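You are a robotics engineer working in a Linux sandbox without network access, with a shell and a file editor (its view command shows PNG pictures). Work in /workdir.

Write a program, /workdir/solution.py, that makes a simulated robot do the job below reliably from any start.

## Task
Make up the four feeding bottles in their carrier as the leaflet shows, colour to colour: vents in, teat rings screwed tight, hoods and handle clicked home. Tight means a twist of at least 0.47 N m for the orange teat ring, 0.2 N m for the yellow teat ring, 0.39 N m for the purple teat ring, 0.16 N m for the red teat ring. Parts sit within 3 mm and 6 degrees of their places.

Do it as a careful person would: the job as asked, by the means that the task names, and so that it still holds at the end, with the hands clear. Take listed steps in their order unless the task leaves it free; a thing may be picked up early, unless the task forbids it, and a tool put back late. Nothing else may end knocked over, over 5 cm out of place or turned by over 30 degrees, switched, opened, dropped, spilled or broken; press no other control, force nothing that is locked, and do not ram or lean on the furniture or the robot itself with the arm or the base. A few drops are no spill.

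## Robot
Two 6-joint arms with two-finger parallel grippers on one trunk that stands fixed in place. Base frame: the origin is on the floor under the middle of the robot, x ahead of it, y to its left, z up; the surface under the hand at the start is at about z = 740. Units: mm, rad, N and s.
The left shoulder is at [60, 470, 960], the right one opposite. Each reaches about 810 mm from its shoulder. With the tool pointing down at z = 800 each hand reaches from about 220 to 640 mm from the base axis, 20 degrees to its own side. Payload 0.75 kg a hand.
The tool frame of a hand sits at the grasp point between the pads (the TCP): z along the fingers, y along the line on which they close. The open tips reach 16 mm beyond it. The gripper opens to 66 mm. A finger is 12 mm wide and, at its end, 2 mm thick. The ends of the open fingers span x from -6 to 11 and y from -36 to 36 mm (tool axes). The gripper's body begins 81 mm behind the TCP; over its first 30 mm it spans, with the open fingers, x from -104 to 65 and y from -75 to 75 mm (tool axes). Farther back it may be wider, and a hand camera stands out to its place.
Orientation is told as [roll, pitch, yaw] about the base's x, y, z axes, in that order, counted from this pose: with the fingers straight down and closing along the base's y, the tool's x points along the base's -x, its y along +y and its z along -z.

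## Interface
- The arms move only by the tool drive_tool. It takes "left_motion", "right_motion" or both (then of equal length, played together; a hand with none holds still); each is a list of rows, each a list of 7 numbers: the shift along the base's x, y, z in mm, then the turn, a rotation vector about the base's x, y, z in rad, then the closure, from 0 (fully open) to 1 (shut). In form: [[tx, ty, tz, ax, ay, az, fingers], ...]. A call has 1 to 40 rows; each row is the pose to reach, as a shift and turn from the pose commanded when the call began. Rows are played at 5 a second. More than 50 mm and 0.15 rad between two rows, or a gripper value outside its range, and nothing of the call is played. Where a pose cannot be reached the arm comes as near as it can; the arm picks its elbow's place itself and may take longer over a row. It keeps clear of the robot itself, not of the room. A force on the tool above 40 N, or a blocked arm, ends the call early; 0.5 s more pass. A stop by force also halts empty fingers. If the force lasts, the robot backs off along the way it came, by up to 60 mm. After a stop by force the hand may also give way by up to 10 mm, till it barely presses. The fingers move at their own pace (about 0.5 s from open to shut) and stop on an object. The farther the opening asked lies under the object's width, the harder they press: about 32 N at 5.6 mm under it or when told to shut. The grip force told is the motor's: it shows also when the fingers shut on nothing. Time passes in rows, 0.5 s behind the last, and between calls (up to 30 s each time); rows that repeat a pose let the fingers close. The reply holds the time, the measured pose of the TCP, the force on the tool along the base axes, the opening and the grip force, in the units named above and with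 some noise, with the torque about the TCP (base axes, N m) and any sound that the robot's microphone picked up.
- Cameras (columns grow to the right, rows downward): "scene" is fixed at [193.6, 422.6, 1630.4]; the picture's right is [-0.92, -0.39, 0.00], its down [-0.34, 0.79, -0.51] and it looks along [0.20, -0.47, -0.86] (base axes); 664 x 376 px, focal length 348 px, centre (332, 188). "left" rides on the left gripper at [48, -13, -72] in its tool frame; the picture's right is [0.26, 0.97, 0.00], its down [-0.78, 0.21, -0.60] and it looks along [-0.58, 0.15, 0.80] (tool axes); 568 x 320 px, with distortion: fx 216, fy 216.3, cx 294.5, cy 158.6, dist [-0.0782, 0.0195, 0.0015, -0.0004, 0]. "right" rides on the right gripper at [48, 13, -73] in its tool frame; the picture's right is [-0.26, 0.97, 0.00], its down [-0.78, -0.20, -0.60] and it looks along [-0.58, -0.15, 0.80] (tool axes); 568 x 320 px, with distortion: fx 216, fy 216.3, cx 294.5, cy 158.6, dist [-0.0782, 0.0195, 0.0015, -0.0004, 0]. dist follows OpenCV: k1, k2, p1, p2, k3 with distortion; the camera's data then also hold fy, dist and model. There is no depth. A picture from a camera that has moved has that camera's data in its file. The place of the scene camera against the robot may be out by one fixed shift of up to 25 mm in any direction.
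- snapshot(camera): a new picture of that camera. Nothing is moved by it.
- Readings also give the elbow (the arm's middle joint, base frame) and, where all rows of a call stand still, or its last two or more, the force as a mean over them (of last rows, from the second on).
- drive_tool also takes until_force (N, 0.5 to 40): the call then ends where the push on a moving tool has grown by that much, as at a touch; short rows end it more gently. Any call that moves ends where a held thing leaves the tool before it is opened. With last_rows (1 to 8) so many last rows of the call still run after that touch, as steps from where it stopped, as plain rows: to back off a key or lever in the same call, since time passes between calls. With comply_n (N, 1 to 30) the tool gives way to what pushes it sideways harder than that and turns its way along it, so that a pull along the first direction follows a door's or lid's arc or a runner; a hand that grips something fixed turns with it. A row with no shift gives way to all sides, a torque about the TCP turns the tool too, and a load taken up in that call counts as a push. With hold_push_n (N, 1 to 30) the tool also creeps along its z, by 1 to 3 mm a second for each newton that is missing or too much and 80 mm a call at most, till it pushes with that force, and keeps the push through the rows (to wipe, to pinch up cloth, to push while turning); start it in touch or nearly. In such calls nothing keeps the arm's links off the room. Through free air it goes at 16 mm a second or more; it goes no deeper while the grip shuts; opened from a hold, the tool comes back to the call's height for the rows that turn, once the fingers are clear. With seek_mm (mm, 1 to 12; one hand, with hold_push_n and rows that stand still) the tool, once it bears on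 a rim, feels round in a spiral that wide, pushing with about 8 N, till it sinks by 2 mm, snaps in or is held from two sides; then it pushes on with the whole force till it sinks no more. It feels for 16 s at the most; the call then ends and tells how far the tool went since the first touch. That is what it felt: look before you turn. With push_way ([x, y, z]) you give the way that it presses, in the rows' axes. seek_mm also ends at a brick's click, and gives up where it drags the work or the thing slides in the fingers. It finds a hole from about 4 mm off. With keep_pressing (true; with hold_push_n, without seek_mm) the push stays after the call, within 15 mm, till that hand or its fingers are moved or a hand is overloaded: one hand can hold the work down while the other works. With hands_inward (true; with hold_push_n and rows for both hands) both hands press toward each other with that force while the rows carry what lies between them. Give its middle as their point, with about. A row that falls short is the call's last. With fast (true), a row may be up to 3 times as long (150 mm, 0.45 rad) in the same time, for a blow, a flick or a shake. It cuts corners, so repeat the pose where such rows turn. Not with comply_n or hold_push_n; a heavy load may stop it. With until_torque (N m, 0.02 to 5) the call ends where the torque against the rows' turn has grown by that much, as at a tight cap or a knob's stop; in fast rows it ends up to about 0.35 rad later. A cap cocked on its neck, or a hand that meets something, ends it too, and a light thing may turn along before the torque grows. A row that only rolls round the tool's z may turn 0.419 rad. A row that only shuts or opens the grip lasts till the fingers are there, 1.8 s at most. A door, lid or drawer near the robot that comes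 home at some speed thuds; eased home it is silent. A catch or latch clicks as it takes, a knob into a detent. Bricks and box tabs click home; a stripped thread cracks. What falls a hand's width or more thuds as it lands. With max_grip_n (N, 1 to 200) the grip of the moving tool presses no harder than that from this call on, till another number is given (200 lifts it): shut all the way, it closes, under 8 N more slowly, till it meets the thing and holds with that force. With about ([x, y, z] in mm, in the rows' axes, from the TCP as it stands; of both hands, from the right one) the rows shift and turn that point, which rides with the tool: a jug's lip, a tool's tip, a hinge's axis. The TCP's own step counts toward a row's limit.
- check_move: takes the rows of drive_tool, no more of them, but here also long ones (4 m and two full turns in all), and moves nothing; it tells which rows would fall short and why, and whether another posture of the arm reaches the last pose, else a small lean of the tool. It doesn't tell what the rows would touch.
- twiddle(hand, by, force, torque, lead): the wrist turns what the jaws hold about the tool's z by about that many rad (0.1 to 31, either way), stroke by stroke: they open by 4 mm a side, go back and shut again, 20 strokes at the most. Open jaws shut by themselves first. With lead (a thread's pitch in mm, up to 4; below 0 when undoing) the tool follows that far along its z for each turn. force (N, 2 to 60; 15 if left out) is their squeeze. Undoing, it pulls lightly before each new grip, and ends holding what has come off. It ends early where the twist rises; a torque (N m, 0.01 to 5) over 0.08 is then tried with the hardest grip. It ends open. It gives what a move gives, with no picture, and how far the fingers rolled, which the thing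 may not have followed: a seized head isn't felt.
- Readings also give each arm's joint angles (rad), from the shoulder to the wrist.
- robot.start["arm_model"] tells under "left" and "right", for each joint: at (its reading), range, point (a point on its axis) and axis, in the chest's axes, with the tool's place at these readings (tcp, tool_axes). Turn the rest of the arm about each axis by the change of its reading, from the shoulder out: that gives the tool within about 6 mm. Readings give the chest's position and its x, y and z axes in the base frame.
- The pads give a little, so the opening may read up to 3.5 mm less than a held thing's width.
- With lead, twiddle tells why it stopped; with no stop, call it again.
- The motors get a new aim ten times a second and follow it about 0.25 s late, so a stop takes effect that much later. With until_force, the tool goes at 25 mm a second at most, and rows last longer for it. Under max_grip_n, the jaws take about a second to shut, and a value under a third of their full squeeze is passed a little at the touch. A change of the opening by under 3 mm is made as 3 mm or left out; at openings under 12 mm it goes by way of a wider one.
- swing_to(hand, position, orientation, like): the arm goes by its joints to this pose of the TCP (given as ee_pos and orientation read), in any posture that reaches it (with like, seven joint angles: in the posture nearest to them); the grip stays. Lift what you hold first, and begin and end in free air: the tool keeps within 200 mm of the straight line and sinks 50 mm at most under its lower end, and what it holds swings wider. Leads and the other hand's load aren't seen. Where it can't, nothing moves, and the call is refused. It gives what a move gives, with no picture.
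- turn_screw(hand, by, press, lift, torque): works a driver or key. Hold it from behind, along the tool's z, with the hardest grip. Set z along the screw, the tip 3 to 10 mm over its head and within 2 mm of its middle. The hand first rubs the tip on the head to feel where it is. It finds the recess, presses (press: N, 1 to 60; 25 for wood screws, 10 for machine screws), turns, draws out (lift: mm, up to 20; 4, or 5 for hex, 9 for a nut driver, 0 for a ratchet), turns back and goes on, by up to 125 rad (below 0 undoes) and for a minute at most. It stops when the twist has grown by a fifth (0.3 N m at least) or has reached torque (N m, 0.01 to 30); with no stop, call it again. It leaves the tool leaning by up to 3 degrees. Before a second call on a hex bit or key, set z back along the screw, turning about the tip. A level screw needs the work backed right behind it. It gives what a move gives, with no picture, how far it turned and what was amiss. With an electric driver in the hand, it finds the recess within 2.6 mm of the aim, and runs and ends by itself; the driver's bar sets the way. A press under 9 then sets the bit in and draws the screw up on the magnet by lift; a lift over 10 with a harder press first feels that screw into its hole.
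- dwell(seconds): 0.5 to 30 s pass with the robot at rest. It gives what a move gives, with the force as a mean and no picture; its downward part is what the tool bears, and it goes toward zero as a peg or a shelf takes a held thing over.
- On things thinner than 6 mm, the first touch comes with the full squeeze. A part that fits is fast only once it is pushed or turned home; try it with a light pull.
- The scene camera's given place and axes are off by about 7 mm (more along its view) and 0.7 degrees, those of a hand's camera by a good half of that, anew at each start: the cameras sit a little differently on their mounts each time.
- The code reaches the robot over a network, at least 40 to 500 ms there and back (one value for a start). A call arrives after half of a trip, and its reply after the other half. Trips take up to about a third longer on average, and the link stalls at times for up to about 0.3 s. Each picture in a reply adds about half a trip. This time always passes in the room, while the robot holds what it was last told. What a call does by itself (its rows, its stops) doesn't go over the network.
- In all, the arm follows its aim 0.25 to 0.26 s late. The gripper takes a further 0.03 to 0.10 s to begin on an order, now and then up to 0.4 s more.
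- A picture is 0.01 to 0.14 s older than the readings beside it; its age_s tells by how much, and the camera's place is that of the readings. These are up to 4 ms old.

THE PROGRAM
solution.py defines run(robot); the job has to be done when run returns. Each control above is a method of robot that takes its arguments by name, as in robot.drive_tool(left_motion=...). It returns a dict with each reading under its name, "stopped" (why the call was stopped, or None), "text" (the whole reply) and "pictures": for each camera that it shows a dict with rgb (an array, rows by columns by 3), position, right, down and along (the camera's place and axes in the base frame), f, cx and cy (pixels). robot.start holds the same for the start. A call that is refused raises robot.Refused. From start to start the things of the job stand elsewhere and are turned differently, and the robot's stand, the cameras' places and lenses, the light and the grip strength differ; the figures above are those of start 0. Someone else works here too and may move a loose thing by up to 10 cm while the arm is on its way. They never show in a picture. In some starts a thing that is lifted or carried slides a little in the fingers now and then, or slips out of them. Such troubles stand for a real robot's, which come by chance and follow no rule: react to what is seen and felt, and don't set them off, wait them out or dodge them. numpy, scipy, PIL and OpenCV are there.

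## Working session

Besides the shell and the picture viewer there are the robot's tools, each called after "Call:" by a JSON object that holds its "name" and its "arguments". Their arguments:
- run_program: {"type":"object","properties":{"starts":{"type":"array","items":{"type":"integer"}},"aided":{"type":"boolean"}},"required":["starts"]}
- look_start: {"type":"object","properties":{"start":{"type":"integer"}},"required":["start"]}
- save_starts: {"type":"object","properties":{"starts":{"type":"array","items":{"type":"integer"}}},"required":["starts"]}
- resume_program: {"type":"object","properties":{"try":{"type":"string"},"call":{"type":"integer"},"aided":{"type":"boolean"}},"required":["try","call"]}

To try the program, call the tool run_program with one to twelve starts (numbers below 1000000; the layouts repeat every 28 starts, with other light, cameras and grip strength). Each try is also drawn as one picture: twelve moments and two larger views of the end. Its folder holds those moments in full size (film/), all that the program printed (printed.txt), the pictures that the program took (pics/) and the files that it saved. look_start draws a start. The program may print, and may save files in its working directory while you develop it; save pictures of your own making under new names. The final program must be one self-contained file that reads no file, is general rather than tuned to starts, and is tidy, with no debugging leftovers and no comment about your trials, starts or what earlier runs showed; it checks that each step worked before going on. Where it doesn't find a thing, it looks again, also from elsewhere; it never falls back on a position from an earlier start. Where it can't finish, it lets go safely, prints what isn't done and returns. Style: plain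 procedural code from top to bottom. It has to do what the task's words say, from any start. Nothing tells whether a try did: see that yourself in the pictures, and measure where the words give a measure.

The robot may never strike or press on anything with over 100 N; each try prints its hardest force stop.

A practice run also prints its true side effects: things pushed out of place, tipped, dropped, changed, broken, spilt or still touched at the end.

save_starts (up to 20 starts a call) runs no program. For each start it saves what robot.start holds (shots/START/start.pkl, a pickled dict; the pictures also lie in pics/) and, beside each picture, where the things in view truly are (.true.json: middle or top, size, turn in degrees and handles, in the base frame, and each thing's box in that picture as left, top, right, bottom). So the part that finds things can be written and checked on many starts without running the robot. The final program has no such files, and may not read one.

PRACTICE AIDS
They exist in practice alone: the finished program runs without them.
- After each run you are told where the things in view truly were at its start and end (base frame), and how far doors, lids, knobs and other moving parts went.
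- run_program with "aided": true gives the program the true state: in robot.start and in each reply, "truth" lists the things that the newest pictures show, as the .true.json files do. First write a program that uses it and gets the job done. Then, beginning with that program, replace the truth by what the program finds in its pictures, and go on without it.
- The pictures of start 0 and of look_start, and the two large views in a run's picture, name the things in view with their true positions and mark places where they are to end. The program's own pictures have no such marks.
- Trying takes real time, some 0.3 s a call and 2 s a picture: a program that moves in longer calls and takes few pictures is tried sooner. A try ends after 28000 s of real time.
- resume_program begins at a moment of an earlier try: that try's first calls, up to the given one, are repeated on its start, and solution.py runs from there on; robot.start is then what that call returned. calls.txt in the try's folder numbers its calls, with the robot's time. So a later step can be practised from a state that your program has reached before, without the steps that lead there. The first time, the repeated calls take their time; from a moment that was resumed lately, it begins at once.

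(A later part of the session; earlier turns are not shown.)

```bash
cd /workdir/dev; cat p3_vision.py p4_find.py
```

```text
# ---------------------------------------------------------------- pictures

STRIDE = 2
WOOD = np.array([0.6, 0.482, 0.348])
# Outline of the open finger nearer to the camera and of the farther one: (x, distance from the pad, z) in tool axes.
FINGER_LINES = ([(14.04, 14.27, -12), (8.41, 1.98, 16.33), (8.41, 0.31, 16.33), (-1.56, 0.31, 16.33), (-18.35, 4.9, -30)],
                [(13.94, 13.41, -12), (8.35, 0.86, 16.17), (8.35, -0.77, 16.17), (-1.46, -0.77, 16.17), (-18.53, 4.14, -30)])
FINGER_HULL = np.array([(8.6, 2, 16.4), (8.6, 0, 16.4), (-1.8, 0, 16.4), (-1.8, 2, 16.4), (14, 14, -12), (14, 0, -12),
                        (20, 21, -28), (23, 5, -45), (24, 27, -45), (-24, 5, -45), (-24, 27, -45), (22, 30, -62), (-24, 30, -62)])


def project(view, Y):
    """Pixels of points that are given in the camera's axes."""
    k1, k2, p1, p2 = view['dist'][:4]
    z = np.maximum(Y[..., 2], 1.0)
    x, y = Y[..., 0] / z, Y[..., 1] / z
    r2 = np.minimum(x * x + y * y, 4.0)
    g = 1 + k1 * r2 + k2 * r2 * r2
    return np.stack([view['f'] * (x * g + 2 * p1 * x * y + p2 * (r2 + 2 * x * x)) + view['cx'],
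                     view['fy'] * (y * g + p1 * (r2 + 2 * y * y) + 2 * p2 * x * y) + view['cy']], -1)


def rays(view, uv):
    k1, k2, p1, p2 = view['dist'][:4]
    x = xd = (uv[..., 0] - view['cx']) / view['f']
    y = yd = (uv[..., 1] - view['cy']) / view['fy']
    for _ in range(7):
        r2 = x * x + y * y
        g = 1 + k1 * r2 + k2 * r2 * r2
        x, y = (xd - 2 * p1 * x * y - p2 * (r2 + 2 * x * x)) / g, (yd - p1 * (r2 + 2 * y * y) - 2 * p2 * x * y) / g
    d = np.stack([x, y, np.ones_like(x)], -1)
    return d / np.linalg.norm(d, axis=-1, keepdims=True)


def camera(view):
    return true_camera(view['hand'], view['q'])


def pixels(view, X):
    return project(view, apply(inverse(camera(view)), X))


def on_level(view, uv, z):
    C = camera(view)
    d = C[:3, :3] @ rays(view, np.asarray(uv, float))
    return C[:3, 3] + d * (z - C[2, 3]) / min(d[2], -0.05)


def balanced(hand, rgb):
    """The picture with colour cast and brightness set by the wooden top."""
    image = rgb.astype(np.float32) / 255
    h, s, v = cv2.split(cv2.cvtColor(cv2.GaussianBlur(image, (0, 0), 1.0), cv2.COLOR_RGB2HSV))
    wood = image[(h > 24) & (h < 42) & (s > 0.25) & (s < 0.56) & (v > 0.2)]
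    if len(wood) > 8000 or 'gain' not in S[hand]:
        tone = np.median(wood / wood[:, :1], 0) * np.median(wood[:, 0]) if len(wood) else WOOD
        S[hand]['gain'] = (WOOD / tone).astype(np.float32)
    return image * S[hand]['gain']


def shade_maps(image):
    """For each shade, how well each pixel shows it; and the black pixels, which belong to the robot."""
    h, s, v = cv2.split(cv2.cvtColor(cv2.GaussianBlur(image, (0, 0), 0.6), cv2.COLOR_RGB2HSV))
    h = (h + 40) % 360 - 40
    maps = [ramp(h, -25, -15) * ramp(h, 17, 11) * ramp(s, 0.25, 0.4),
            ramp(h, 11, 17) * ramp(h, 40, 34) * ramp(s + 0.018 * (32 - np.minimum(h, 32)), 0.5, 0.6),
            ramp(h, 39, 45) * ramp(h, 80, 68) * ramp(s, 0.32, 0.48),
            ramp(h, 222, 238) * ramp(h, 315, 295) * ramp(s, 0.17, 0.3),
            ramp(h, 186, 194) * ramp(h, 222, 214) * ramp(s + 0.2 * ramp(v, 0.65, 0.9), 0.4, 0.55),
            ramp(s, 0.2, 0.12) * ramp(v, 0.3, 0.4),
            ramp(h, 110, 130) * ramp(h, 195, 182) * ramp(s, 0.12, 0.2)]
    return np.array(maps, np.float32) * ramp(v, 0.1, 0.16), (v < 0.12) | ((v < 0.25) & (s < 0.22))


def finger_mask(view):
    mask = np.zeros(view['image'].shape[:2], np.uint8)
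    to_camera = inverse(nudged(S[view['hand']]['mount'], S[view['hand']]['error'][12:18]))
    for side in (-1, 1):
        Y = apply(to_camera, (FINGER_HULL + (0, view['opening'] / 2, 0)) * (1, side, 1))
        hull = cv2.convexHull((Y[:, :2] / np.maximum(Y[:, 2:], 4)).astype(np.float32))[:, 0]
        rim = np.concatenate([np.linspace(a, b, 24) for a, b in zip(hull, np.roll(hull, -1, 0))])
        cv2.fillPoly(mask, [np.int32(np.round(project(view, np.c_[rim, np.ones(len(rim))] * 100)))], 1)
    return cv2.dilate(mask, np.ones((3, 3), np.uint8)) > 0


def shrink(image):
    return cv2.blur(image.astype(np.float32), (3, 3))[::STRIDE, ::STRIDE]


def make_view(hand, picture):
    arm = S[hand]
    view = {key: picture[key] for key in ('f', 'fy', 'cx', 'cy', 'dist')}
    arm['q'] = backward(hand, picture_pose(picture) @ inverse(arm['mount']), arm['q'][4])
    view.update(hand=hand, q=arm['q'], opening=arm['opening'], image=balanced(hand, picture['rgb']))
    view['maps'], black = shade_maps(view['image'])
    view['hidden'] = (black | finger_mask(view)).astype(np.float32)
    view['small'] = np.array([shrink(m) for m in view['maps']])
    view['open'] = (shrink(view['hidden']) < 0.3).astype(np.float32)
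    if 'rays' not in arm:
        rows, columns = np.mgrid[:black.shape[0]:STRIDE, :black.shape[1]:STRIDE]
        arm['rays'] = rays(view, np.dstack([columns, rows]).astype(float))
    return view


# ---------------------------------------------------------------- what a picture should show

def bodies_of(some):
    return [(thing, part, where(thing) @ part['place']) for thing in some if where(thing)[2, 3] > TABLE / 2 for part in thing['pieces']]


def cast(bodies, origin, directions):
    """For each ray: the distance to the first body that it meets, the shade there, and that body's number."""
    depth = np.full(len(directions), 1e9)
    shade, owner = np.full((2, len(directions)), -1)
    for number, (_, part, T) in enumerate(bodies):
        profile = part['profile']
        low, high = profile[:, 1].min(), profile[:, 1].max()
        w = apply(T, (0, 0, (low + high) / 2)) - origin
        along = directions @ w
        near = np.nonzero((w @ w - along * np.abs(along)) < profile[:, 0].max() ** 2 + (high - low) ** 2 / 4 + 1)[0]
        if not len(near):
            continue
        o, d = (origin - T[:3, 3]) @ T[:3, :3], directions[near] @ T[:3, :3]
        r0, z0 = profile[:-1, :1], profile[:-1, 1:]
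        dr, dz = np.diff(profile, axis=0).T[:, :, None]
        dz = np.where(np.abs(dz) < 0.02, 0.02, dz)
        slope = dr / dz
        radius = r0 + slope * (o[2] - z0)
        a = d[:, 0] ** 2 + d[:, 1] ** 2 - (slope * d[:, 2]) ** 2 + 1e-12
        b = o[0] * d[:, 0] + o[1] * d[:, 1] - radius * slope * d[:, 2]
        square = b * b - a * (o[0] ** 2 + o[1] ** 2 - radius ** 2)
        t = (np.array([-1, 1])[:, None, None] * np.sqrt(np.maximum(square, 0)) - b) / a
        share = (o[2] + t * d[:, 2] - z0) / dz
        t = np.where((square > 0) & (share >= 0) & (share <= 1) & (t > 0), t, 1e9).min(0)
        first = t.min(0) < depth[near]
        depth[near[first]] = t.min(0)[first]
        shade[near[first]] = part['shades'][t.argmin(0)[first]]
        owner[near[first]] = number
    return depth, shade, owner


def outline_points(part, eye, focal):
    """Points and tangents along the corners and the flanks of a piece, as seen from eye in the piece's axes."""
    profile = part['profile']
    scale = focal / norm(eye - (0, 0, profile[:, 1].mean())) / 3.0
    distance, azimuth = np.hypot(eye[0], eye[1]) + 1e-9, np.arctan2(eye[1], eye[0])
    points, tangents = [np.zeros((0, 3))], [np.zeros((0, 3))]
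    for r, z in profile[list(part['sharp'])]:
        if r > 1:
            n = int(np.clip(2 * np.pi * r * scale, 12, 90))
            a = azimuth + (np.arange(n) + 0.5) * 2 * np.pi / n
            points.append(np.c_[r * np.cos(a), r * np.sin(a), np.full(n, z)])
            tangents.append(np.c_[-np.sin(a), np.cos(a), np.zeros(n)])
    for k in range(len(profile) - 1):
        (r, z), (dr, dz) = profile[k], profile[k + 1] - profile[k]
        if k in part['sharp'] and k + 1 in part['sharp'] and abs(dz) > 0.1:
            cosine = (r + dr / dz * (eye[2] - z)) / distance
            if abs(cosine) < 1:
                n = int(max(1, np.hypot(dr, dz) * scale * distance / norm(eye)))
                for side in (-1, 1):
                    out = heading(azimuth + side * np.arccos(cosine))
                    points.append(out * r + UP * z + (np.arange(n)[:, None] + 0.5) / n * (out * dr + UP * dz))
                    tangents.append(np.tile(unit(out * dr + UP * dz), (n, 1)))
    return np.concatenate(points), np.concatenate(tangents)


def sample(image, uv, outside=0.0):
    return map_coordinates(image, [uv[..., 1], uv[..., 0]], order=1, cval=outside)


def expected_edges(view, wanted):
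    """For each wanted thing: the points of its outline that should be seen, with outward normals and inner shades."""
    C = camera(view)
    to_camera = inverse(C)
    bodies = bodies_of(S['things'])
    found = []
    for number, (thing, part, T) in enumerate(bodies):
        if not among(thing, wanted):
            continue
        points, tangents = outline_points(part, apply(inverse(T), C[:3, 3]), view['f'])
        Y = apply(to_camera @ T, points)
        uv = project(view, Y)
        along = project(view, apply(to_camera @ T, points + 0.01 * tangents)) - uv
        normal = along[:, ::-1] * (1, -1) / (np.linalg.norm(along, axis=1, keepdims=True) + 1e-12)
        keep = (Y[:, 2] > 0.4 * np.linalg.norm(Y, axis=1)) & (sample(view['hidden'], uv, 1.0) < 0.5)
        found.append(np.c_[apply(part['place'], points), uv, normal, np.linalg.norm(Y, axis=1), np.full(len(Y), number)][keep])
    found = np.concatenate(found + [np.zeros((0, 9))])
    points, uv, normal, distance, number = found[:, :3], found[:, 3:5], found[:, 5:7], found[:, 7], found[:, 8].astype(int)
    probes = np.concatenate([uv + step * normal for step in (0.15, -0.15, 1.8, -1.8)])
    depth, shade, owner = (a.reshape(4, -1) for a in cast(bodies, C[:3, 3], rays(view, probes) @ C[:3, :3].T))
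    own = (owner[:2] == number) & (shade[:2] < SHADES.index('green')) & (np.abs(depth[:2] - distance) < 6)
    keep = (own[0] != own[1]) & (shade[0] != shade[1]) & (shade[0] == shade[2]) & (shade[1] == shade[3])
    keep &= depth[:2].min(0) > distance - 6
    normal = np.where(own[0][:, None], -normal, normal)
    inner = np.where(own[0], shade[0], shade[1])
    edges = []
    for thing in wanted:
        mine = keep & np.isin(number, [k for k, body in enumerate(bodies) if body[0] is thing])
        if mine.sum() >= 4:
            edges.append((thing, points[mine], normal[mine], inner[mine]))
    return edges


def find_edges(view, uv, normal, inner, reach):
    """Searches along the normals for the pixel where the inner shade ends; also tells which were found and open to view."""
    steps = np.arange(-reach - 3, reach + 3.01, 0.5)
    line = uv[:, None] + steps[None, :, None] * normal[:, None]
    colour = np.stack([sample(view['image'][..., k], line) for k in range(3)], -1)
    shade = map_coordinates(view['maps'], [np.repeat(inner[:, None], len(steps), 1), line[..., 1], line[..., 0]], order=1)
    hidden = sample(view['hidden'], line, 1.0)
    k, row = np.arange(6, len(steps) - 6), np.arange(len(uv))
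    step = colour[:, k - 1] - colour[:, k + 1]
    score = np.linalg.norm(step - 0.6 * step.mean(-1, keepdims=True), axis=-1) * np.exp(-0.5 * (steps[k] / reach) ** 2)
    score *= np.maximum(shade[:, k - 3] + shade[:, k - 4] - shade[:, k + 3] - shade[:, k + 5], 0) / 2
    best = k[score.argmax(1)]
    inside, outside = colour[row, best - 3], colour[row, best + 3]
    axis = inside - outside - 0.6 * (inside - outside).mean(-1, keepdims=True)
    share = np.stack([((colour[row, best + j] - outside) * axis).sum(-1) for j in range(-3, 4)], 1)
    share = np.clip(share / (((inside - outside) * axis).sum(-1, keepdims=True) + 1e-9), 0, 1)
    offset = steps[best] - 1.75 + 0.5 * share.sum(1)
    free = np.max([hidden[row, best + j] for j in (-4, 0, 4, 6)], 0) < 0.3
    return uv + offset[:, None] * normal, free & (score.max(1) > 0.008), free


def match_mask(view, mask, shade, reach, ignore=None):
    """Slides a predicted patch over the picture. Gives the best overlap, its shift in pixels and the share in view."""
    pad = int(reach / STRIDE) + 1
    rim = 3
    hull = np.zeros((np.ptp(rows) + 2 * rim + 1, np.ptp(columns) + 2 * rim + 1), np.uint8)
    inside = np.zeros(hull.shape, np.float32)
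    inside[rows - rows.min() + rim, columns - columns.min() + rim] = 1
    cv2.fillConvexPoly(hull, cv2.convexHull(np.argwhere(inside)[:, ::-1].astype(np.int32)), 1)
    around = cv2.dilate(hull, cv2.getStructuringElement(cv2.MORPH_ELLIPSE, (2 * rim + 1,) * 2)) - inside
    if ignore is not None:
        around *= 1 - np.pad(ignore, rim)[rows.min():rows.max() + 2 * rim + 1, columns.min():columns.max() + 2 * rim + 1]
    window = np.s_[rows.min():rows.max() + 2 * (rim + pad) + 1, columns.min():columns.max() + 2 * (rim + pad) + 1]
    visible = np.pad(view['open'], rim + pad)[window]
    shown = np.pad(view['small'][shade], rim + pad)[window] * visible
    hit, spill, area = (cv2.matchTemplate(a, b.astype(np.float32), cv2.TM_CCORR)
                        for a, b in ((shown, inside), (shown, around), (visible, inside)))
    score = hit / (area + spill + 0.05 * len(rows) + 2)
    away = np.hypot(*np.mgrid[-pad:pad + 1, -pad:pad + 1]) / pad
    row, column = np.unravel_index((score - 0.05 * away ** 2).argmax(), score.shape)
    return score[row, column], np.array([column - pad, row - pad]) * float(STRIDE), area[row, column] / len(rows)


# ---------------------------------------------------------------- the filter

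def normal_rows(view, C, X, normal, origin):
    """How far points move along their normals in the picture for a twist of their thing about origin."""
    Y = apply(inverse(C), X)
    uv = project(view, Y)
    slope = np.stack([((project(view, Y + step) - uv) * normal).sum(1) / 0.01 for step in np.eye(3) * 0.01], 1) @ C[:3, :3].T
    return uv, np.c_[slope, np.cross(X - origin, slope) * CRAD]


def relative_jacobian(thing, C, camera_jacobian):
    return thing_jacobian(thing) - lever(where(thing)[:3, 3] - C[:3, 3]) @ camera_jacobian


def correct(view, sights, saved, change, spread, floor):
    """One robust step of the filter. A sight is (thing, points in its axes, normals, pixels where they were found)."""
    P = S['P']
    floor = np.diag(np.square([floor] * 3 + [2 * floor] * 3))
    camera_jacobian = arm_jacobian(true_camera, view['hand'], view['q'])
    links = [relative_jacobian(sight[0], camera(view), camera_jacobian) for sight in sights]
    for width in (3 * spread, 1.5 * spread, spread):
        C = camera(view)
        H, g = np.zeros(P.shape), np.zeros(len(P))
        for (thing, points, normal, found), link in zip(sights, links):
            T = where(thing)
            uv, J = normal_rows(view, C, apply(T, points), normal, T[:3, 3])
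            residual = ((uv - found) * normal).sum(1)
            weight = 1 / (spread ** 2 + residual ** 2 * (spread / width) ** 2)
            information = J.T @ (J * weight[:, None])
            cap = np.linalg.inv(np.eye(6) + information @ floor)
            H += link.T @ cap @ information @ link
            g += link.T @ cap @ J.T @ (weight * residual)
< truncated lines 280-310 >
...['P'] @ J.T).max()), 6, 90)
        others = cv2.dilate(((shades == shade) & (owner != number)).astype(np.uint8), np.ones((3, 3), np.uint8))
        score, shift, share = match_mask(view, mask, shade, reach, others)
        if score > 0.35 and share > 0.3:
            sights.append((thing, apply(inverse(where(thing)), [X, X]), np.eye(2), uv + shift))
        central = angle(X - C[:3, 3], C[:3, 2]) < 0.85 and sample(1 - view['hidden'], uv[:1])[0] > 0.5
        central &= thing['on'] is not None or unit(X - C[:3, 3])[2] < -0.3
        thing['shown'] |= central and area > max(30, 0.5 * mask.sum())
    return sights


def forget_posture(hand):
    """What was learnt about the arm's error near its last posture fades as the arm moves."""
    arm = S[hand]
    kept = 0.0 if arm['looked'] is None else 0.97 * np.exp(-norm(arm['q'] - arm['looked']) / 0.6)
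    local = slice(ARM_STATE[hand].start + 18, ARM_STATE[hand].stop)
    arm['error'][18:] *= kept
    S['P'][local, :] *= kept
    S['P'][:, local] *= kept
    S['P'][local, local] += np.diag(ARM_SIGMA[18:] ** 2) * (1 - kept ** 2)
    arm['looked'] = arm['q']


def absorb(view, wanted):
    """Fits things to a picture. A thing's support is then the share of its open outline that was found."""
    for thing in wanted:
        thing['support'], thing['shown'] = 0.0, False
    saved, change, posterior = save_state(), np.zeros(len(S['P'])), S['P']
    coarse = coarse_sights(view, wanted)
    if not coarse:
        return
    change, _ = correct(view, coarse, saved, change, 3.0, 1.0)
    wanted = [t for t in wanted if any(sight[0] is t for sight in coarse)]
    for reach in (7, 4, 3, 2):
        if reach in (7, 3):
            edges = expected_edges(view, wanted)
        sights = []
        for thing, points, normal, inner in edges:
            uv = pixels(view, apply(where(thing), points))
            found, good, free = find_edges(view, uv, normal, inner, reach)
            close = good & (np.linalg.norm(found - uv, axis=1) < 1.0)
            thing['support'] = close.sum() / (free.sum() + 3)
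            if good.sum() >= 4 and (reach > 3 or thing['support'] > 0.3):
                sights.append((thing, points[good], normal[good], found[good]))
        change, posterior = correct(view, sights, saved, change, 0.3 * reach, 0.25)
    S['P'] = posterior


def calibrate_mount(view):
    """Finds where the camera truly sits on the hand from the outline of the open fingers."""
    arm = S[view['hand']]
    points, tangents = [], []
    for side in (-1, 1):
        line = np.array(FINGER_LINES[0 if side * arm['mount'][1, 3] > 0 else 1]) + (0, view['opening'] / 2, 0)
        line = line * (1, side, 1)
        for k, shares in ((0, np.linspace(0, 0.9, 14)), (2, np.linspace(0.25, 0.75, 4)), (3, np.linspace(0.08, 1, 16))):
            points.append(line[k] + shares[:, None] * (line[k + 1] - line[k]))
            tangents.append(np.tile(-side * unit(line[k + 1] - line[k]), (len(shares), 1)))
    points, tangents = np.concatenate(points), np.concatenate(tangents)
    bright = cv2.GaussianBlur(view['image'].max(-1), (0, 0), 0.6)
    state = slice(ARM_STATE[view['hand']].start + 12, ARM_STATE[view['hand']].start + 18)
    P, before, change = S['P'], save_state(), np.zeros(len(S['P']))
    for reach in (22, 16, 10, 6, 4, 2, 2):
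        C = nudged(arm['mount'], arm['error'][12:18])
        uv = project(view, apply(inverse(C), points))
        along = project(view, apply(inverse(C), points + 0.01 * tangents)) - uv
        normal = along[:, ::-1] * (1, -1) / np.linalg.norm(along, axis=1, keepdims=True)
        steps = np.arange(-reach - 3, reach + 3.01, 0.5)
        line = sample(bright, uv[:, None] + steps[None, :, None] * normal[:, None])
        k, row = np.arange(6, len(steps) - 6), np.arange(len(uv))
        score = (line[:, k + 1] - line[:, k - 1]) / (0.06 + line[:, k - 4]) * np.exp(-0.5 * (steps[k] / reach) ** 2)
        best = k[score.argmax(1)]
        dark, light = line[row, best - 4], line[row, best + 5]
        share = np.stack([(light - line[row, best + j]) / (light - dark + 1e-6) for j in range(-4, 6)], 1)
        offset = steps[best] - 2.25 + 0.5 * np.clip(share, 0, 1).sum(1)
        weight = (light - dark > 0.1) / (0.1 * reach ** 2 + offset ** 2)
        J = np.zeros((len(uv), len(P)))
        J[:, state] = -normal_rows(view, C, points, normal, C[:3, 3])[1]
        H = J.T @ (J * weight[:, None])
        posterior = np.linalg.solve(np.eye(len(P)) + P @ H, P)
        change = posterior @ (H @ change + J.T @ (weight * offset))
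        set_state(before, change)
    if np.mean((light - dark > 0.1) & (np.abs(offset) < 0.7)) < 0.6:
        set_state(before, 0 * change)
        return False
    S['P'] = (posterior + posterior.T) / 2
    return True


# ---------------------------------------------------------------- finding things

# How a thing can come to rest: the tilt of its axis and the height of its foot over the floor.
RESTS = {'socket': [(0, 0)], 'bottle': [(0, 0), (1.571, 24.8)], 'vent': [(0, 0), (1.39, 5)], 'ring': [(0, 0), (1.85, 23)],
         'hood': [(0, 0), (3.142, 48), (1.65, 22.5)], 'handle': [(0, 0), (1.571, 8)]}
IN_HAND = np.array([2.0, 0.4, 2.0, 0.6, 2.5, 0.6])
SLID = np.array([12.0, 1.0, 12.0, 1.2, 9.0, 1.2])


def upright(thing):
    return where(thing)[2, 2] > 0.95


def lies(thing):
    return thing['on'] is None and not upright(thing)


def doubt(thing, xy):
    """How unsure the pose of a loose thing is when its place is known to xy."""
    if thing['kind'] == 'handle' or not upright(thing):
        tilt = 1.5 if upright(thing) else 6.0
        return np.array([xy, xy, tilt / 2, tilt, tilt, min(xy, 15) + 3])
    return standing(xy, xy * 0.6 if thing['kind'] == 'carrier' else 0.0)


def refit(view, thing, pose, sigma):
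    """Tries a new pose for a thing, which is kept if the picture bears it out."""
    saved, P, on, supports = save_state(), S['P'].copy(), thing['on'], [(t['support'], t['shown']) for t in S['things']]
    put(thing, on if on in HANDS else None, pose, np.zeros(6))
    loosen(thing, sigma if np.ndim(sigma) else doubt(thing, sigma))
    absorb(view, family(thing))
    if max(t['support'] for t in family(thing)) > (0.7 if on in HANDS else 0.55):
        thing['lost'] = False
        return True
    S['P'], thing['on'] = P, on
    set_state(saved, np.zeros(len(P)))
    for t, (support, shown) in zip(S['things'], supports):
        t['support'], t['shown'] = support, shown
    return False


def lay_down(thing):
    """Takes into account that a lying thing touches the table or a tray."""
    T = where(thing)
    balls = lining(thing, T)
    heights = balls[:, 2] - balls[:, 3] - floor_under(balls[:, :3])
    lowest = heights.argmin()
    J = (lever(balls[lowest, :3] - T[:3, 3]) @ thing_jacobian(thing))[2]
    gain = S['P'] @ J / (J @ S['P'] @ J + 2.5 ** 2 + max(heights[lowest], 0) ** 2)
    set_state(save_state(), -gain * heights[lowest])
    S['P'] -= np.outer(gain, J @ S['P'])


def point_right(view, bottle):
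    """A bottle's band looks the same from both ends; the long end is where the picture is pale."""
    poses = where(bottle), where(bottle) @ frame(142.7 * UP, rot_y(np.pi))
    a, b = ((render(view, [(None, bottle['pieces'][0], pose)])[1] >= 0) & (view['open'] > 0) for pose in poses)
    pale = [view['small'][SHADES.index('white')][mask] for mask in (a & ~b, b & ~a)]
    if min(map(len, pale)) > 40 and pale[1].mean() > pale[0].mean() + 0.25:
        put(bottle, None, poses[1], doubt(bottle, 3))


def best_rest(view, blob, kind, colour, shade, anyhow):
    """The pose at which a kind of thing best explains a patch of colour, and how well."""
    pieces = shape(kind, colour)
    tinted = pieces[0]['profile'][np.nonzero(pieces[0]['shades'] == shade)[0][:, None] + (0, 1)].reshape(-1, 2)
    middle = apply(pieces[0]['place'], (0, 0, np.average(tinted[:, 1], weights=tinted[:, 0] + 1)))
    centre = np.argwhere(blob).mean(0)[::-1] * STRIDE
    reach = 4 + 0.25 * STRIDE * np.ptp(np.argwhere(blob), axis=0).max()
    best = (0.0, None)
    for tilt, height in RESTS[kind][:None if anyhow else 1]:
        for yaw in np.arange(0, 6.28, 0.262) if 0 < tilt < 3 else np.arange(0, 3.14, 0.262) if kind == 'handle' else [0.0]:
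            R = rot_z(yaw) @ rot_y(tilt)
            level, uv = floor_under(on_level(view, centre, TRAY + 20)) + height + R[2] @ middle, centre
            for _ in range(3):
                pose = frame(on_level(view, uv, level) - R @ middle, R)
                mask = render(view, [(None, part, pose @ part['place']) for part in pieces])[1] == shade
                if not 0.3 < (mask * view['open']).sum() / blob.sum() < 3:
                    break
                score, shift, share = match_mask(view, mask, shade, reach)
                uv = uv + shift
                if share > 0.6 and score - 0.08 * (tilt > 0) > best[0]:
                    best = (score - 0.08 * (tilt > 0), frame(on_level(view, uv, level) - R @ middle, R))
                if norm(shift) < 5 or score < 0.4:
                    break
    return best


def on_a_tray(view, point):
    if 'trays' not in view:
        view['trays'] = np.zeros(view['open'].shape, np.uint8)
        green = cv2.morphologyEx(np.uint8(view['small'][SHADES.index('green')] > 0.5), cv2.MORPH_CLOSE, np.ones((5, 5), np.uint8))
        for contour in cv2.findContours(green, cv2.RETR_EXTERNAL, cv2.CHAIN_APPROX_SIMPLE)[0]:
            if cv2.contourArea(contour) > 400:
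                cv2.fillConvexPoly(view['trays'], cv2.convexHull(contour), 1)
    return sample(view['trays'].astype(np.float32), pixels(view, point[None]) / STRIDE)[0] > 0.3


def wanted_kinds(colour):
    """The kinds of thing of a colour whose place isn't known."""
    counts = {'vent': 4, 'handle': 1} if colour is None else {'bottle': 1, 'ring': 1, 'hood': 1}
    kinds = [kind for kind, n in counts.items() if sum(not t['lost'] for t in things(kind, colour)) < n]
    return kinds + ['socket'] * (colour is not None and all(t['lost'] for t in things('carrier')))


def carrier_pose(sockets):
    """The pose of the carrier that fits at least three of the sockets found."""
    best = (2, None)
    for colour, a in sockets:
        for other, b in sockets:
            if other != colour:
                d, e = b - a, np.subtract(SOCKETS[other], SOCKETS[colour])
                R = rot_z(np.arctan2(d[1], d[0]) - np.arctan2(e[1], e[0]))
                pose = frame(np.r_[((a + b) / 2)[:2] - R[:2, :2] @ (SOCKETS[colour] + e / 2), TABLE], R)
                best = max(best, (len({c for c, p in sockets if norm(apply(pose, (*SOCKETS[c], 0)) - p) < 14}), pose), key=lambda o: o[0])
    return best[1]


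def enter(view, kind, colour, pose):
    """Takes up a thing that was found, as a new one or as the lost one."""
    lost = [t for t in things(kind, colour) if t['lost']]
    if lost:
        return refit(view, min(lost, key=lambda t: norm(where(t)[:3, 3] - pose[:3, 3])), pose, 12.0)
    thing = add_thing(kind, colour, pose, np.zeros(6))
    if not refit(view, thing, pose, 12.0 if 'desk' in S else 40.0):
        drop_thing(thing)


def find_on_seats(view):
    """A lost part may have fallen onto what it belongs on."""
    for kind, under, seat in (('vent', 'bottle', VENT_SEAT), ('ring', 'bottle', RING_SEAT @ frame(5 * UP)), ('hood', 'ring', HOOD_SEAT @ frame(3 * UP))):
        for thing in things(kind):
            for base in things(under, thing['colour']):
                if thing['lost'] and upright(base) and not root_of(base)['lost'] and not part_on(base, kind) and not part_on(base, 'ring'):
                    if refit(view, thing, where(base) @ seat, np.array([1.5, 1.5, 2.5, 4, 4, 0])):
                        put(thing, base, where(thing), np.array([1.0, 1.0, 2.0, 2.0, 2.0, 0]))


def discover(view):
    """Looks for missing things among the patches of colour that nothing explains."""
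    find_on_seats(view)
    if not any(wanted_kinds(colour) for colour in COLOURS + (None,)):
        return
    bodies = bodies_of([t for t in S['things'] if not t['lost']])
    shades = render(view, bodies)[1]
    sockets = []
    for shade, colour in enumerate(COLOURS + (None,)):
        explained = cv2.dilate(np.uint8(shades == shade), np.ones((5, 5), np.uint8))
        count, labels = cv2.connectedComponents(np.uint8(view['small'][shade] * view['open'] > 0.5) * (1 - explained))
        found = []
        for blob in (labels == k for k in range(1, count) if wanted_kinds(colour)):
            spot = on_level(view, np.argwhere(blob).mean(0)[::-1] * STRIDE, TRAY + 30)
            if blob.sum() >= 14 and 150 < spot[0] < 900 and abs(spot[1]) < 750:
                sight = spot - camera(view)[:3, 3]
                close = norm(sight) < 520 and unit(sight)[2] < -0.42
                fits = [(*best_rest(view, blob, kind, colour, shade, close and ('desk' in S or kind == 'vent')), kind)
                        for kind in wanted_kinds(colour)]
                found.append(max(fits, key=lambda fit: fit[0]))
        for score, pose, kind in sorted((fit for fit in found if fit[0] > 0.45), key=lambda fit: -fit[0]):
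            if kind == 'socket':
                sockets.append((colour, pose[:3, 3]))
            elif kind in wanted_kinds(colour):
                foot = apply(pose, (0, 0, 50 * (kind == 'vent')))
                if apply(inverse(S['desk']), foot)[0] < 230 if 'desk' in S else on_a_tray(view, foot):
                    enter(view, kind, colour, pose)
    pose = carrier_pose(sockets)
    if pose is not None:
        enter(view, 'carrier', None, pose)


def look(hand):
    """Takes a picture with a hand's camera and brings all that it shows up to date."""
    view = make_view(hand, S['robot'].snapshot(camera=hand)['pictures'][hand])
    for arm in HANDS:
        forget_posture(arm)
    if S[hand]['mounted'] < 2 and view['opening'] > 63:
        S[hand]['mounted'] += calibrate_mount(view)
    for thing in S['things']:
        if thing['on'] is None or thing['on'] in HANDS:
            loosen(thing, 0.03 * doubt(thing, 5) if thing['on'] is None else 0.15 * IN_HAND)
    absorb(view, S['things'])
    for thing in S['things'][:]:
        support = max(t['support'] for t in family(thing))
        if support > 0.5:
            thing['lost'] = False
        elif thing['shown'] and support < 0.3 and thing['on'] is None:
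            thing['lost'] = not (refit(view, thing, where(thing), 5.0) or refit(view, thing, where(thing), 35.0))
        elif thing['shown'] and support < 0.3 and thing['on'] in HANDS:
            for turn, sigma in ((0, 2 * IN_HAND), (0, SLID), (0.35, SLID), (-0.35, SLID), (0.7, SLID), (-0.7, SLID)):
                if refit(view, thing, tool(thing['on']) @ frame(R=rot_y(turn)) @ thing['pose'], sigma):
                    break
    discover(view)
    for thing in S['things']:
        if lies(thing) and thing['support'] > 0.5:
            lay_down(thing)
            if thing['kind'] == 'bottle':
                point_right(view, thing)
    return view
```

```bash
cd /workdir/dev; sed -n 275,315p p3_vision.py; cat p5_plan.py p6_motion.py
```

```text
            weight = 1 / (spread ** 2 + residual ** 2 * (spread / width) ** 2)
            information = J.T @ (J * weight[:, None])
            cap = np.linalg.inv(np.eye(6) + information @ floor)
            H += link.T @ cap @ information @ link
            g += link.T @ cap @ J.T @ (weight * residual)
        posterior = np.linalg.solve(np.eye(len(P)) + P @ H, P)
        change = posterior @ (H @ change - g)
        set_state(saved, change)
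    return change, (posterior + posterior.T) / 2


def render(view, bodies):
    """On the small grid: the points that the rays meet, the shades there and the numbers of the bodies."""
    C, grid = camera(view), S[view['hand']]['rays']
    directions = grid.reshape(-1, 3) @ C[:3, :3].T
    depth, shades, owner = cast(bodies, C[:3, 3], directions)
    return (C[:3, 3] + directions * depth[:, None]).reshape(grid.shape), shades.reshape(grid.shape[:2]), owner.reshape(grid.shape[:2])


def coarse_sights(view, wanted):
    """Finds each piece's patch of colour near where it is expected; marks the things that should be in plain view."""
    C = camera(view)
    bodies = bodies_of(S['things'])
    points, shades, owner = render(view, bodies)
    camera_jacobian = arm_jacobian(true_camera, view['hand'], view['q'])
    sights = []
    for number, (thing, part, T) in enumerate(bodies):
        shade = part['shades'].min()
        mask = (owner == number) & (shades == shade)
        area = (mask * view['open']).sum()
        if not among(thing, wanted) or shade > SHADES.index('blue') or area < 12:
            continue
        X = points[mask].mean(0)
        uv, J = normal_rows(view, C, np.array([X, X]), np.eye(2), where(thing)[:3, 3])
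        J = J @ relative_jacobian(thing, C, camera_jacobian)
        reach = np.clip(3 * np.sqrt(np.linalg.eigvalsh(J @ S['P'] @ J.T).max()), 6, 90)
        others = cv2.dilate(((shades == shade) & (owner != number)).astype(np.uint8), np.ones((3, 3), np.uint8))
        score, shift, share = match_mask(view, mask, shade, reach, others)
        if score > 0.35 and share > 0.3:
            sights.append((thing, apply(inverse(where(thing)), [X, X]), np.eye(2), uv + shift))
        central = angle(X - C[:3, 3], C[:3, 2]) < 0.85 and sample(1 - view['hidden'], uv[:1])[0] > 0.5


# ---------------------------------------------------------------- room to move

# Balls (x, y, z, radius) in the tool's axes; a finger's y counts from its pad.
FINGER = np.array([(0, 1.2, 14.5, 2), (6.5, 1.2, 14.5, 2), (-1.5, 2.5, 8, 3), (7, 2.5, 8, 3), (-2.5, 4.5, 0, 4.8), (7, 4.5, 0, 4.8),
                   (-4.5, 7.5, -10, 7), (8, 7.5, -10, 7), (-7, 11, -22, 9), (10, 11, -22, 9), (-11, 15, -36, 11), (13, 15, -36, 11),
                   (-13, 16, -52, 13), (14, 16, -52, 13)])
PALM = np.array([(x, y, -87, 20) for x in (-8, 8) for y in range(-60, 61, 24)]
                + [(x, y, z, 17) for x, z in ((-96.5, -110.8), (-78.3, -119.2)) for y in (-10, 10)]
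                + [(-52, 0, -120, 16), (-18, 0, -118, 27), (5, 0, -120, 27), (0, 0, -155, 38), (0, 0, -185, 46), (0, 0, -205, 46)])
LENS = np.array([(53, 15, -81, 15), (35, 10, -87, 10)])
LEVERS = np.array([450, 450, 400, 150, 200, 110])
AZIMUTHS = np.radians(np.arange(0, 360, 5))
BACK = 60.0


def solids_of(some):
    rows = [np.zeros((0, 9))]
    for thing in some:
        T = where(thing)
        rows.append(np.c_[apply(T, thing['bulk'][:, :3]), thing['bulk'][:, 3:6] @ T[:3, :3].T, thing['bulk'][:, 6:]])
    return np.concatenate(rows)


def lining(thing, pose):
    """Balls that line a thing and its riders at a pose."""
    balls = []
    for row in solids_of(family(thing)):
        axes, r = swing(UP, row[3:6]), min(row[6], 8.0)
        around = [heading(a) * (row[6] - r) for a in np.arange(0, 6.28, 0.785 if row[6] > 10 else 7)]
        along = np.linspace(-1, 1, 2 + int(row[7] / 12)) * max(row[7] - 0.7 * r, 0)
        X = np.array([row[:3] + axes @ (out + UP * z) for out in around for z in along])
        balls.append(np.c_[apply(pose @ inverse(where(thing)), X), np.full(len(X), r)])
    return np.concatenate(balls)


def load_balls(hand):
    """The balls of what a hand holds, in the tool's axes."""
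    return lining(held_by(hand), held_by(hand)['pose']) if held_by(hand) else np.zeros((0, 4))


def arm_balls(hand, q, opening, load=np.zeros((0, 4))):
    """The balls of the fingers, the hand, its load and the forearm for a list of postures."""
    fingers = FINGER + np.broadcast_to(opening, len(q))[:, None, None] * np.array([0, 0.5, 0, 0])
    rigid = np.concatenate([PALM, LENS * (1, np.sign(S[hand]['mount'][1, 3]), 1, 1), load])
    balls = np.concatenate([fingers, fingers * (1, -1, 1, 1), np.broadcast_to(rigid, (len(q), *rigid.shape))], 1)
    T = true_tool(hand, q)
    balls[..., :3] = balls[..., :3] @ T[:, :3, :3].transpose(0, 2, 1) + T[:, None, :3, 3]
    elbow, wrist, _ = links(hand, q)
    forearm = wrist[:, None] + np.linspace(0.13, 1, 7)[:, None] * (elbow - wrist)[:, None]
    return np.concatenate([balls, np.concatenate([forearm, np.full((len(q), 7, 1), 35.0)], 2)], 1)


def arm_solids(hand, more=None):
    """The room that an arm takes up now and, with some to spare, in more postures."""
    balls = arm_balls(hand, S[hand]['q'][None], S[hand]['opening'])[0]
    if more is not None:
        balls = np.concatenate([balls, *arm_balls(hand, np.array(more), OPEN) + (0, 0, 0, 25)])
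    return np.c_[balls[:, :3], np.tile((0, 0, 1, 0, 0), (len(balls), 1)), balls[:, 3]]


def solids_but(*some):
    """The room that all other things take up; the tall handle, which may lean, is given more."""
    apart = [t for thing in some if thing for t in family(thing)]
    return np.concatenate([solids_of([t]) + np.r_[np.zeros(8), 8 * (t['kind'] == 'handle')] for t in S['things'] if not among(t, apart)]
                          + [np.zeros((0, 9))])


def gaps(balls, solids):
    """The gap between each ball and the nearest solid."""
    X, r, gap = balls[:, :3], balls[:, 3], np.full(len(balls), 30.0)
    reach = np.hypot(solids[:, 6], solids[:, 7]) + solids[:, 8] + 30
    for row, size in zip(solids, reach):
        near = np.nonzero(np.abs(X[:, 1] - row[1]) < size + r)[0]
        near = near[np.abs(X[near] - row[:3]).max(1) < size + r[near]]
        if len(near):
            d = X[near] - row[:3]
            along = d @ row[3:6]
            a, b = np.sqrt(np.maximum((d * d).sum(1) - along ** 2, 0)) - row[6], np.abs(along) - row[7]
            distance = np.hypot(np.maximum(a, 0), np.maximum(b, 0)) + np.minimum(np.maximum(a, b), 0) - row[8] - r[near]
            gap[near] = np.minimum(gap[near], distance)
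    return gap


def clearance(hand, q, opening, solids, load=np.zeros((0, 4))):
    """For each posture: the least gap to the solids, the table, the leaflet, what may lie beside the work, and the robot's plate."""
    balls = arm_balls(hand, q, opening, load).reshape(-1, 4)
    X = balls[:, :3]
    if 'desk' in S:
        x, y, z = apply(inverse(S['desk']), X).T
        sides = apply(inverse(S['desk']), [t['pose'][:3, 3] for t in S['things'] if t['on'] is None] + [tool(hand)[:3, 3]])[:, 1]
        beside = np.minimum(max(480, sides.max() + 140) - y, y - min(-480, sides.min() - 140))
        room = np.minimum.reduce([X[:, 2] - floor_under(X), 0.85 * (170 + 0.6 * z - x), np.maximum.reduce([beside, z - 110, -200 - x])])
    else:
        room = X[:, 2] - TRAY - 200
    room = np.minimum(room, np.maximum(X[:, 0] - 205, X[:, 2] - 818))
    return np.minimum(room - balls[:, 3], gaps(balls, solids)).reshape(len(q), -1).min(1)


def strain(q):
    """How awkward a posture is; infinite where it leaves no room for corrections."""
    _, shoulder, elbow, forearm, wrist, roll = np.moveaxis(q, -1, 0)
    good = (shoulder < 1.15) & (elbow > 0.55) & (elbow < 2.85) & (np.abs(forearm) < 2.6) & (np.abs(roll) < 2.8)
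    good &= (wrist > -1.7) & (wrist < 2.08) & (np.abs(wrist) > 0.25)
    return np.where(good, 2 * ramp(elbow, 0.9, 0.5) + ramp(np.abs(wrist), 0.6, 0.2) + 0.15 * forearm ** 2 + 0.05 * roll ** 2, np.inf)


def postures(hand, lines):
    """For lines of tool poses: the joint angles along each on the better side of the wrist, and the strain."""
    q = np.array([joints_for(hand, lines, side) for side in (1, -1)])
    cost = np.where(np.abs(q - q[:, :, :1]).max((2, 3)) < 0.9, strain(q).max(2), np.inf)
    return q[cost.argmin(0), np.arange(len(lines))], cost.min(0)


def backed(T, by):
    return shifted(T, -by * T[..., :3, 2])


def lift_for(thing, pose):
    """How far a thing at this pose has to rise to be free of what it stands in."""
    if pose[2, 2] < 0.9:
        return 45.0
    rows = solids_but(thing)
    around = (np.abs(rows[:, 5]) > 0.9) & (np.linalg.norm(rows[:, :2] - pose[:2, 3], axis=1) < rows[:, 6] + 3)
    return max([25.0, *(rows[around, 2] + rows[around, 7] - pose[2, 3] + 12)])


def rate(hand, thing, pose, tools, wide, width):
    """The cost of taking or leaving a thing at a pose, for each tool pose (in its axes), and the postures of its lines."""
    T, lift = pose @ tools, lift_for(thing, pose)
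    lines = np.stack([backed(T, BACK * k / 3) for k in range(4)] + [shifted(T, UP * lift * k / 3) for k in (1, 2, 3)], 1)
    q, cost = postures(hand, lines)
    wide, width = np.broadcast_to(wide, len(T)), np.broadcast_to(width, len(T))
    actual = thing['on'], thing['pose']
    thing['on'], thing['pose'] = None, pose
    without = solids_but(thing)
    with_it = np.concatenate([without, solids_of(family(thing))])
    thing['on'], thing['pose'] = actual
    gap = np.full(len(T), 30.0)
    for k in range(7):
        good = np.nonzero(np.isfinite(cost) & (gap > -3))[0]
        if len(good):
            here = clearance(hand, q[good, k], wide[good] if k < 4 else width[good], with_it if k < 4 else without)
            gap[good] = np.minimum(gap[good], here)
    return np.where(gap > -3, cost + 8 * np.exp(-np.maximum(gap, 0) / 3) + 20 * ramp(gap, 0.5, -3), np.inf), q


def legs(a, b):
    """Postures from a to b, such that no other joint moves while the wrist passes its straight position."""
    if a[4] * b[4] > 0:
        return [b]
    middle = a + (b - a) * a[4] / (a[4] - b[4])
    return [np.r_[middle[:4], np.copysign(0.25, q[4]), middle[5]] for q in (a, b)] + [b]


def route(hand, goal):
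    """Postures through which the arm gets to the goal without touching anything; None if there are none."""
    start, held, random = S[hand]['q'], held_by(hand), S['random']
    solids, load = np.concatenate([solids_but(held), arm_solids(OTHER[hand])]), load_balls(hand)
    opening = S[hand]['opening'] if held else max(S[hand]['opening'], OPEN * (1 - S[hand]['closure']))
    ends = np.array([start, goal])
    given = clearance(hand, ends, opening, solids, load) - 1.5
    axis = held['pose'][:3, 2] if held else UP
    level = min(true_tool(hand, ends)[:, 2, :3] @ axis) - 0.45 if held and held['kind'] == 'bottle' else -2
    nodes = [start, goal]
    for q in ends:
        T = true_tool(hand, q)
        inward = unit((S[hand]['shoulder'] - T[:3, 3]) * (1, 1, 0))
        for rise, back in ((50, 0), (100, 0), (170, 0), (15, 80), (80, 50), (170, 80), (260, 120)):
            nodes.append(joints_for(hand, shifted(T, UP * rise + inward * back), q[4]))
    nodes += [joints_for(hand, grasp_pose(S[hand]['shoulder'] + 330 * heading(S[hand]['sign'] * q[0]) + UP * 130, S[hand]['sign'] * q[0], 0.3), 1)
              for q in ends]
    if level > 0:
        # With the forearm about level, the wrist can swing an upright bottle from one side to the other.
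        nodes += [np.array([q[0], lean, 1.85 - lean, side, bend, -side])
                  for q, lean, side, bend in product(ends, (0.75, 0.3), (1.57, -1.57), (-1.3, -0.3, 0.3, 1.3))]
    nodes = nodes[:2] + [q for q in nodes[2:] if np.isfinite(strain(q)) and true_tool(hand, q)[2, :3] @ axis >= level]

    def least_gap(a, b):
        """The least gap on the way from a to b, but for those that are given near the ends."""
        stops = [a] + legs(a, b)
        q = np.concatenate([np.linspace(a, b, 2 + int(norm((b - a) * LEVERS) / 18)) for a, b in zip(stops, stops[1:])])
        if (true_tool(hand, q)[:, 2, :3] @ axis < level).any():
            return -np.inf
        gap = clearance(hand, q, opening, solids, load)
        return gap[gap < (given + 0.2 * np.linalg.norm((q[:, None] - ends) * LEVERS, axis=2)).min(1)].min(initial=np.inf)

    def scattered(n):
        """Postures somewhere above the straight way, with a bottle held upright, and others near those known."""
        noise = random.normal(0, 0.4, (2, n, 6)) * random.uniform(0.2, 1, (2, n, 1)) * (0.5, 0.5, 0.7, 1.5, 1, 2)
        q = start + random.random((n, 1)) * (goal - start) + noise[0]
        T = shifted(true_tool(hand, q), UP * random.uniform(0, 200, (n, 1)))
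        if level > 0:
            T[:, :3, :3] = [swing(R @ axis, UP) @ R for R in T[:, :3, :3]]
        q = random.permutation(np.r_[joints_for(hand, T, q[:, 4]), np.array(nodes)[random.integers(len(nodes), size=n)] + noise[1]])
        return q[np.isfinite(strain(q)) & (true_tool(hand, q)[:, 2, :3] @ axis >= level)]

    known = {}
    for margin, extra in ((20, 0), (18, 20), (10, 10), (10, 30), (4, 0), (4, 50)):
        more = scattered(10 + 4 * extra)
        nodes += list(more[clearance(hand, more, opening, solids, load) > margin][:extra])
        wrists = np.array(nodes)[:, 4]
        lengths = np.linalg.norm((np.array(nodes)[:, None] - nodes) * LEVERS, axis=2) + 60 + 200 * (np.outer(wrists, wrists) < 0)
        for (a, b), gap in known.items():
            if gap < margin:
                lengths[a, b] = lengths[b, a] = np.inf
        for _ in range(150):
            distance, before = dijkstra(lengths, indices=1, return_predecessors=True)
            if not np.isfinite(distance[0]):
                break
            path = [0]
            while path[-1] != 1:
                path.append(before[path[-1]])
            for a, b in zip(path, path[1:]):
                if (a, b) not in known:
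                    known[a, b] = least_gap(nodes[a], nodes[b])
                if known[a, b] < margin:
                    lengths[a, b] = lengths[b, a] = np.inf
                    break
            else:
                return [q for a, b in zip(path, path[1:]) for q in legs(nodes[a], nodes[b])]
    return None


def tool_axes(azimuth, tilt, flip=0):
    """The fingers close level; they point down and, by tilt, toward the azimuth. The camera is behind unless flipped."""
    return rot_z(azimuth) @ rot_y(-np.asarray(tilt)) @ DOWN_TOOL @ rot_z(np.pi * np.asarray(flip))


def grasp_pose(point, azimuth, tilt):
    return frame(point, tool_axes(azimuth, tilt))


def viewpoint(hand, target, distance, direction, others=None):
    """A posture from which the camera has the target in the open part of its picture, about along the direction."""
    azimuth, tilt, flip = (a.ravel() for a in np.meshgrid(AZIMUTHS[::3], np.radians(np.arange(-30, 81, 10)), (0, 1)))
    R, mount = tool_axes(azimuth, tilt, flip), S[hand]['mount']
    ray = mount[:3, :3] @ unit((0, -0.36, 1))
    solids = np.concatenate([solids_but(held_by(hand)), arm_solids(OTHER[hand], others)])
    for scale in (1, 1.25, 1.55):
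        q, cost = postures(hand, frame(target - R @ (mount[:3, 3] + scale * distance * ray), R)[:, None])
        q = q[:, 0]
        cost = cost + 6 * np.arccos(np.clip(R @ ray @ unit(direction), -1, 1)) + 0.3 * np.abs(q - S[hand]['q']).sum(1)
        order = np.argsort(cost)[:min(60, np.isfinite(cost).sum())]
        free = order[clearance(hand, q[order], OPEN, solids, load_balls(hand)) > 25] if len(order) else order
        if len(free):
            return q[free[0]]
    return None


# ---------------------------------------------------------------- moving

STIFFNESS = np.array([43.0, 250.0, 230.0, 40.0, 40.0, 10.0])


def sag(hand, q):
    """How far gravity pulls each joint from its command."""
    upper, fore = np.sin(q[1] + S[hand]['bend']), np.sin(q[1] + q[2])
    out, side, _ = rot_z(-S[hand]['sign'] * q[0]) @ forward(hand, q)[:3, 2]
    return np.array([0, 17.5 * upper + 9.3 * fore + 5.1 * out, 10.4 * fore + 3 * out, 12 * side * fore * S[hand]['sign'], 5 * out, 0]) / 1000


def slack(hand, q):
    """How far friction lets each joint stand behind its command."""
    return np.array([0.0062, 0.004 + 0.44 * abs(sag(hand, q)[1]), 0.0092, 0.0033, 0.003, 0.0048])


def give(hand, q, force):
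    """The lead of the command at which the tool presses with a force."""
    here = forward(hand, q)[:3, 3]
    return np.array([(forward(hand, q + step)[:3, 3] - here) @ force for step in np.eye(6) * 1e-3]) / STIFFNESS


def between(A, B, share):
    return nudged(A, twist(A, B) * share)


def track(hand, waypoints, step):
    """Joint readings, one set for each row, that lead the true tool along straight lines through the waypoints."""
    A, path = tool(hand), [S[hand]['q']]
    for B in waypoints:
        d = twist(A, B)
        n = int(max(1, np.ceil(norm(d[:3]) / step), np.ceil(norm(d[3:]) * CRAD / 0.12)))
        for k in range(1, n + 1):
            path.append(joints_for(hand, between(A, B, k / n), path[-1][4]))
        A = B
    return path[1:]


def aims_for(hand, path):
    """The commands that make the joints follow a path: each leads its joint by the slack."""
    q, aims = S[hand]['q'], []
    lag = np.clip(S[hand]['lag'], -1.6 * slack(hand, q), 1.6 * slack(hand, q))
    for target in path:
        way = np.where(np.abs(target - q) > 0.0012, np.sign(target - q), 0)
        near = np.abs(target - S[hand]['q']) < 0.012
        lag = np.where(way != 0, way * np.maximum(0.9 * slack(hand, target), way * lag * near), lag)
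        q = np.where(way != 0, target, q)
        aims.append(q + lag - sag(hand, q))
    return aims


def command(hand):
    arm = S[hand]
    return arm['q'] + arm['lag'] - sag(hand, arm['q'])


def paced(hand, aims):
    """The aims with as many put between them as the rows' limits ask for."""
    rows = [command(hand)]
    for aim in aims:
        start, n = rows[-1], 1
        while True:
            steps = start + np.linspace(0, 1, n + 1)[:, None] * (aim - start)
            poses = forward(hand, steps)
            d = np.array([twist(A, B) for A, B in zip(poses, poses[1:])])
            only_rolls = np.abs(aim - start)[:5].max() < 1e-6
            if np.linalg.norm(d[:, :3], axis=1).max() < 48 and np.linalg.norm(d[:, 3:], axis=1).max() < (40 if only_rolls else 14.5):
                break
            n += 1
        rows.extend(steps[1:])
    return rows[1:]


def order(control, hand, aim, /, **arguments):
    """Sends a call that leaves a hand's joints commanded to an aim. Tells whether it ran to its end."""
    commands = {OTHER[hand]: command(OTHER[hand]), hand: aim}
    try:
        reply = take_readings(getattr(S['robot'], control)(**arguments))
    except S['robot'].Refused:
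        return False
    S['snapped'] |= any(sound in reply['text'].partition('heard:')[2] for sound in ('snap', 'click'))
    done = not reply['stopped'] and 'out of reach' not in reply['text']
    for h in HANDS:
        holding(h)
        known = h != hand or (done and aim is not None)
        S[h]['lag'] = commands[h] - S[h]['q'] + sag(h, S[h]['q']) if known else np.zeros(6)
    return done and not bumped()


def bumped():
    return bool(S['reply']['stopped']) or 'leant on' in S['reply']['text']


def drive(hand, aims, **options):
    aims = paced(hand, aims)
    for part in (aims[k:k + 40] for k in range(0, len(aims), 40)):
        now = forward(hand, command(hand))
        rows = [[*map(float, twist(now, forward(hand, q)) * np.repeat([1, CRAD], 3)), S[hand]['closure']] for q in part]
        if not order('drive_tool', hand, part[-1], **{hand + '_motion': rows}, **options):
            return False
    return True


def swing_wrist(hand, q):
    aim = q - sag(hand, q)
    T = forward(hand, aim)
    return order('swing_to', hand, aim, hand=hand, position=T[:3, 3].tolist(), like=np.insert(aim, 2, 0).tolist(),
                 orientation=Rotation.from_matrix(T[:3, :3] @ DOWN_TOOL).as_euler('xyz').tolist())


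def follow(hand, path, free=True, **options):
    """Leads the joints through postures. In free air each joint that moved is known to trail by its slack."""
    arm = S[hand]
    last = path[-1] - ([arm['q']] + path)[-2]
    done = drive(hand, aims_for(hand, path + path[-1:]), **options)
    if free and done:
        arm['lag'] += 0.4 * (np.abs(last) > 0.006) * (np.sign(last) * slack(hand, arm['q']) - arm['lag'])
    return done


def move(hand, *waypoints, step=25.0, **options):
    path = track(hand, waypoints, step)
    limits = S[hand]['limits']
    if np.abs(np.diff([S[hand]['q']] + path, axis=0)).max() > 0.7:
        return False
    return follow(hand, [np.clip(q, limits[:, 0] + (0.03, 0.03, 0.25, 0.03, 0.03, 0.03), limits[:, 1] - 0.03) for q in path], **options)


def settle(hand, T, within=0.8, tries=3):
    """Corrects the tool's pose a few times; gives the distance that is left."""
    for _ in range(tries):
        d = twist(tool(hand), T)
        if (norm(d[:3]) < within and norm(d[3:]) < within) or not move(hand, T):
            break
    return norm(twist(tool(hand), T)[:3])


def set_opening(hand, opening):
    """The opening that the fingers take with the next move."""
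    S[hand]['closure'] = float(np.clip(1 - opening / OPEN, 0, 1))


def set_grip(hand, opening, **options):
    set_opening(hand, opening)
    return drive(hand, [command(hand)], **options)


def travel(hand, goal):
    """Takes the arm to a posture on a free way."""
    for _ in range(8):
        path = None if goal is None else route(hand, goal)
        if path is None:
            return False
        start = S[hand]['q']
        while path:
            n = next((k for k, q in enumerate(path) if q[4] * S[hand]['q'][4] < 0), len(path))
            done = follow(hand, [q for q in path[:n] for _ in range(2)][:-1]) if n else swing_wrist(hand, path[0])
            if bumped():
                return False
            if not done or np.abs(S[hand]['q'] - path[max(n - 1, 0)]).max() > 0.15:
                break
            path = path[max(n, 1):]
        else:
            return True
        if norm(S[hand]['q'] - start) < 0.05:
            break
    return False


def lean_on(hand, q, force, rows=3):
    """Presses with a force on what the tool touches in posture q."""
    start = command(hand)
    aim = q - sag(hand, q) + give(hand, q, force)
    return drive(hand, [start + (aim - start) * min(k / rows, 1) for k in range(1, rows + 3)])


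def push_home(hand, T, forces):
    """Presses down ever harder with the tool at this pose, until something is heard to snap in."""
    q = joints_for(hand, T, S[hand]['q'][4])
    for force in forces:
        if S['snapped'] or not lean_on(hand, q, -force * UP):
            break
    lean_on(hand, q, 0 * UP)
    return S['snapped']


def outward(hand, point):
    d = point - S[hand]['shoulder']
    return np.arctan2(d[1], d[0])


def view_from(hand, target, distance, turn, lean):
    """Looks at a point from a distance, if it can; the sight line leans away from the shoulder and is turned about the vertical."""
    direction = heading(outward(hand, target) + turn) * np.sin(lean) - UP * np.cos(lean)
    return look(hand) if travel(hand, viewpoint(hand, np.asarray(target, float), distance, direction)) else None
```

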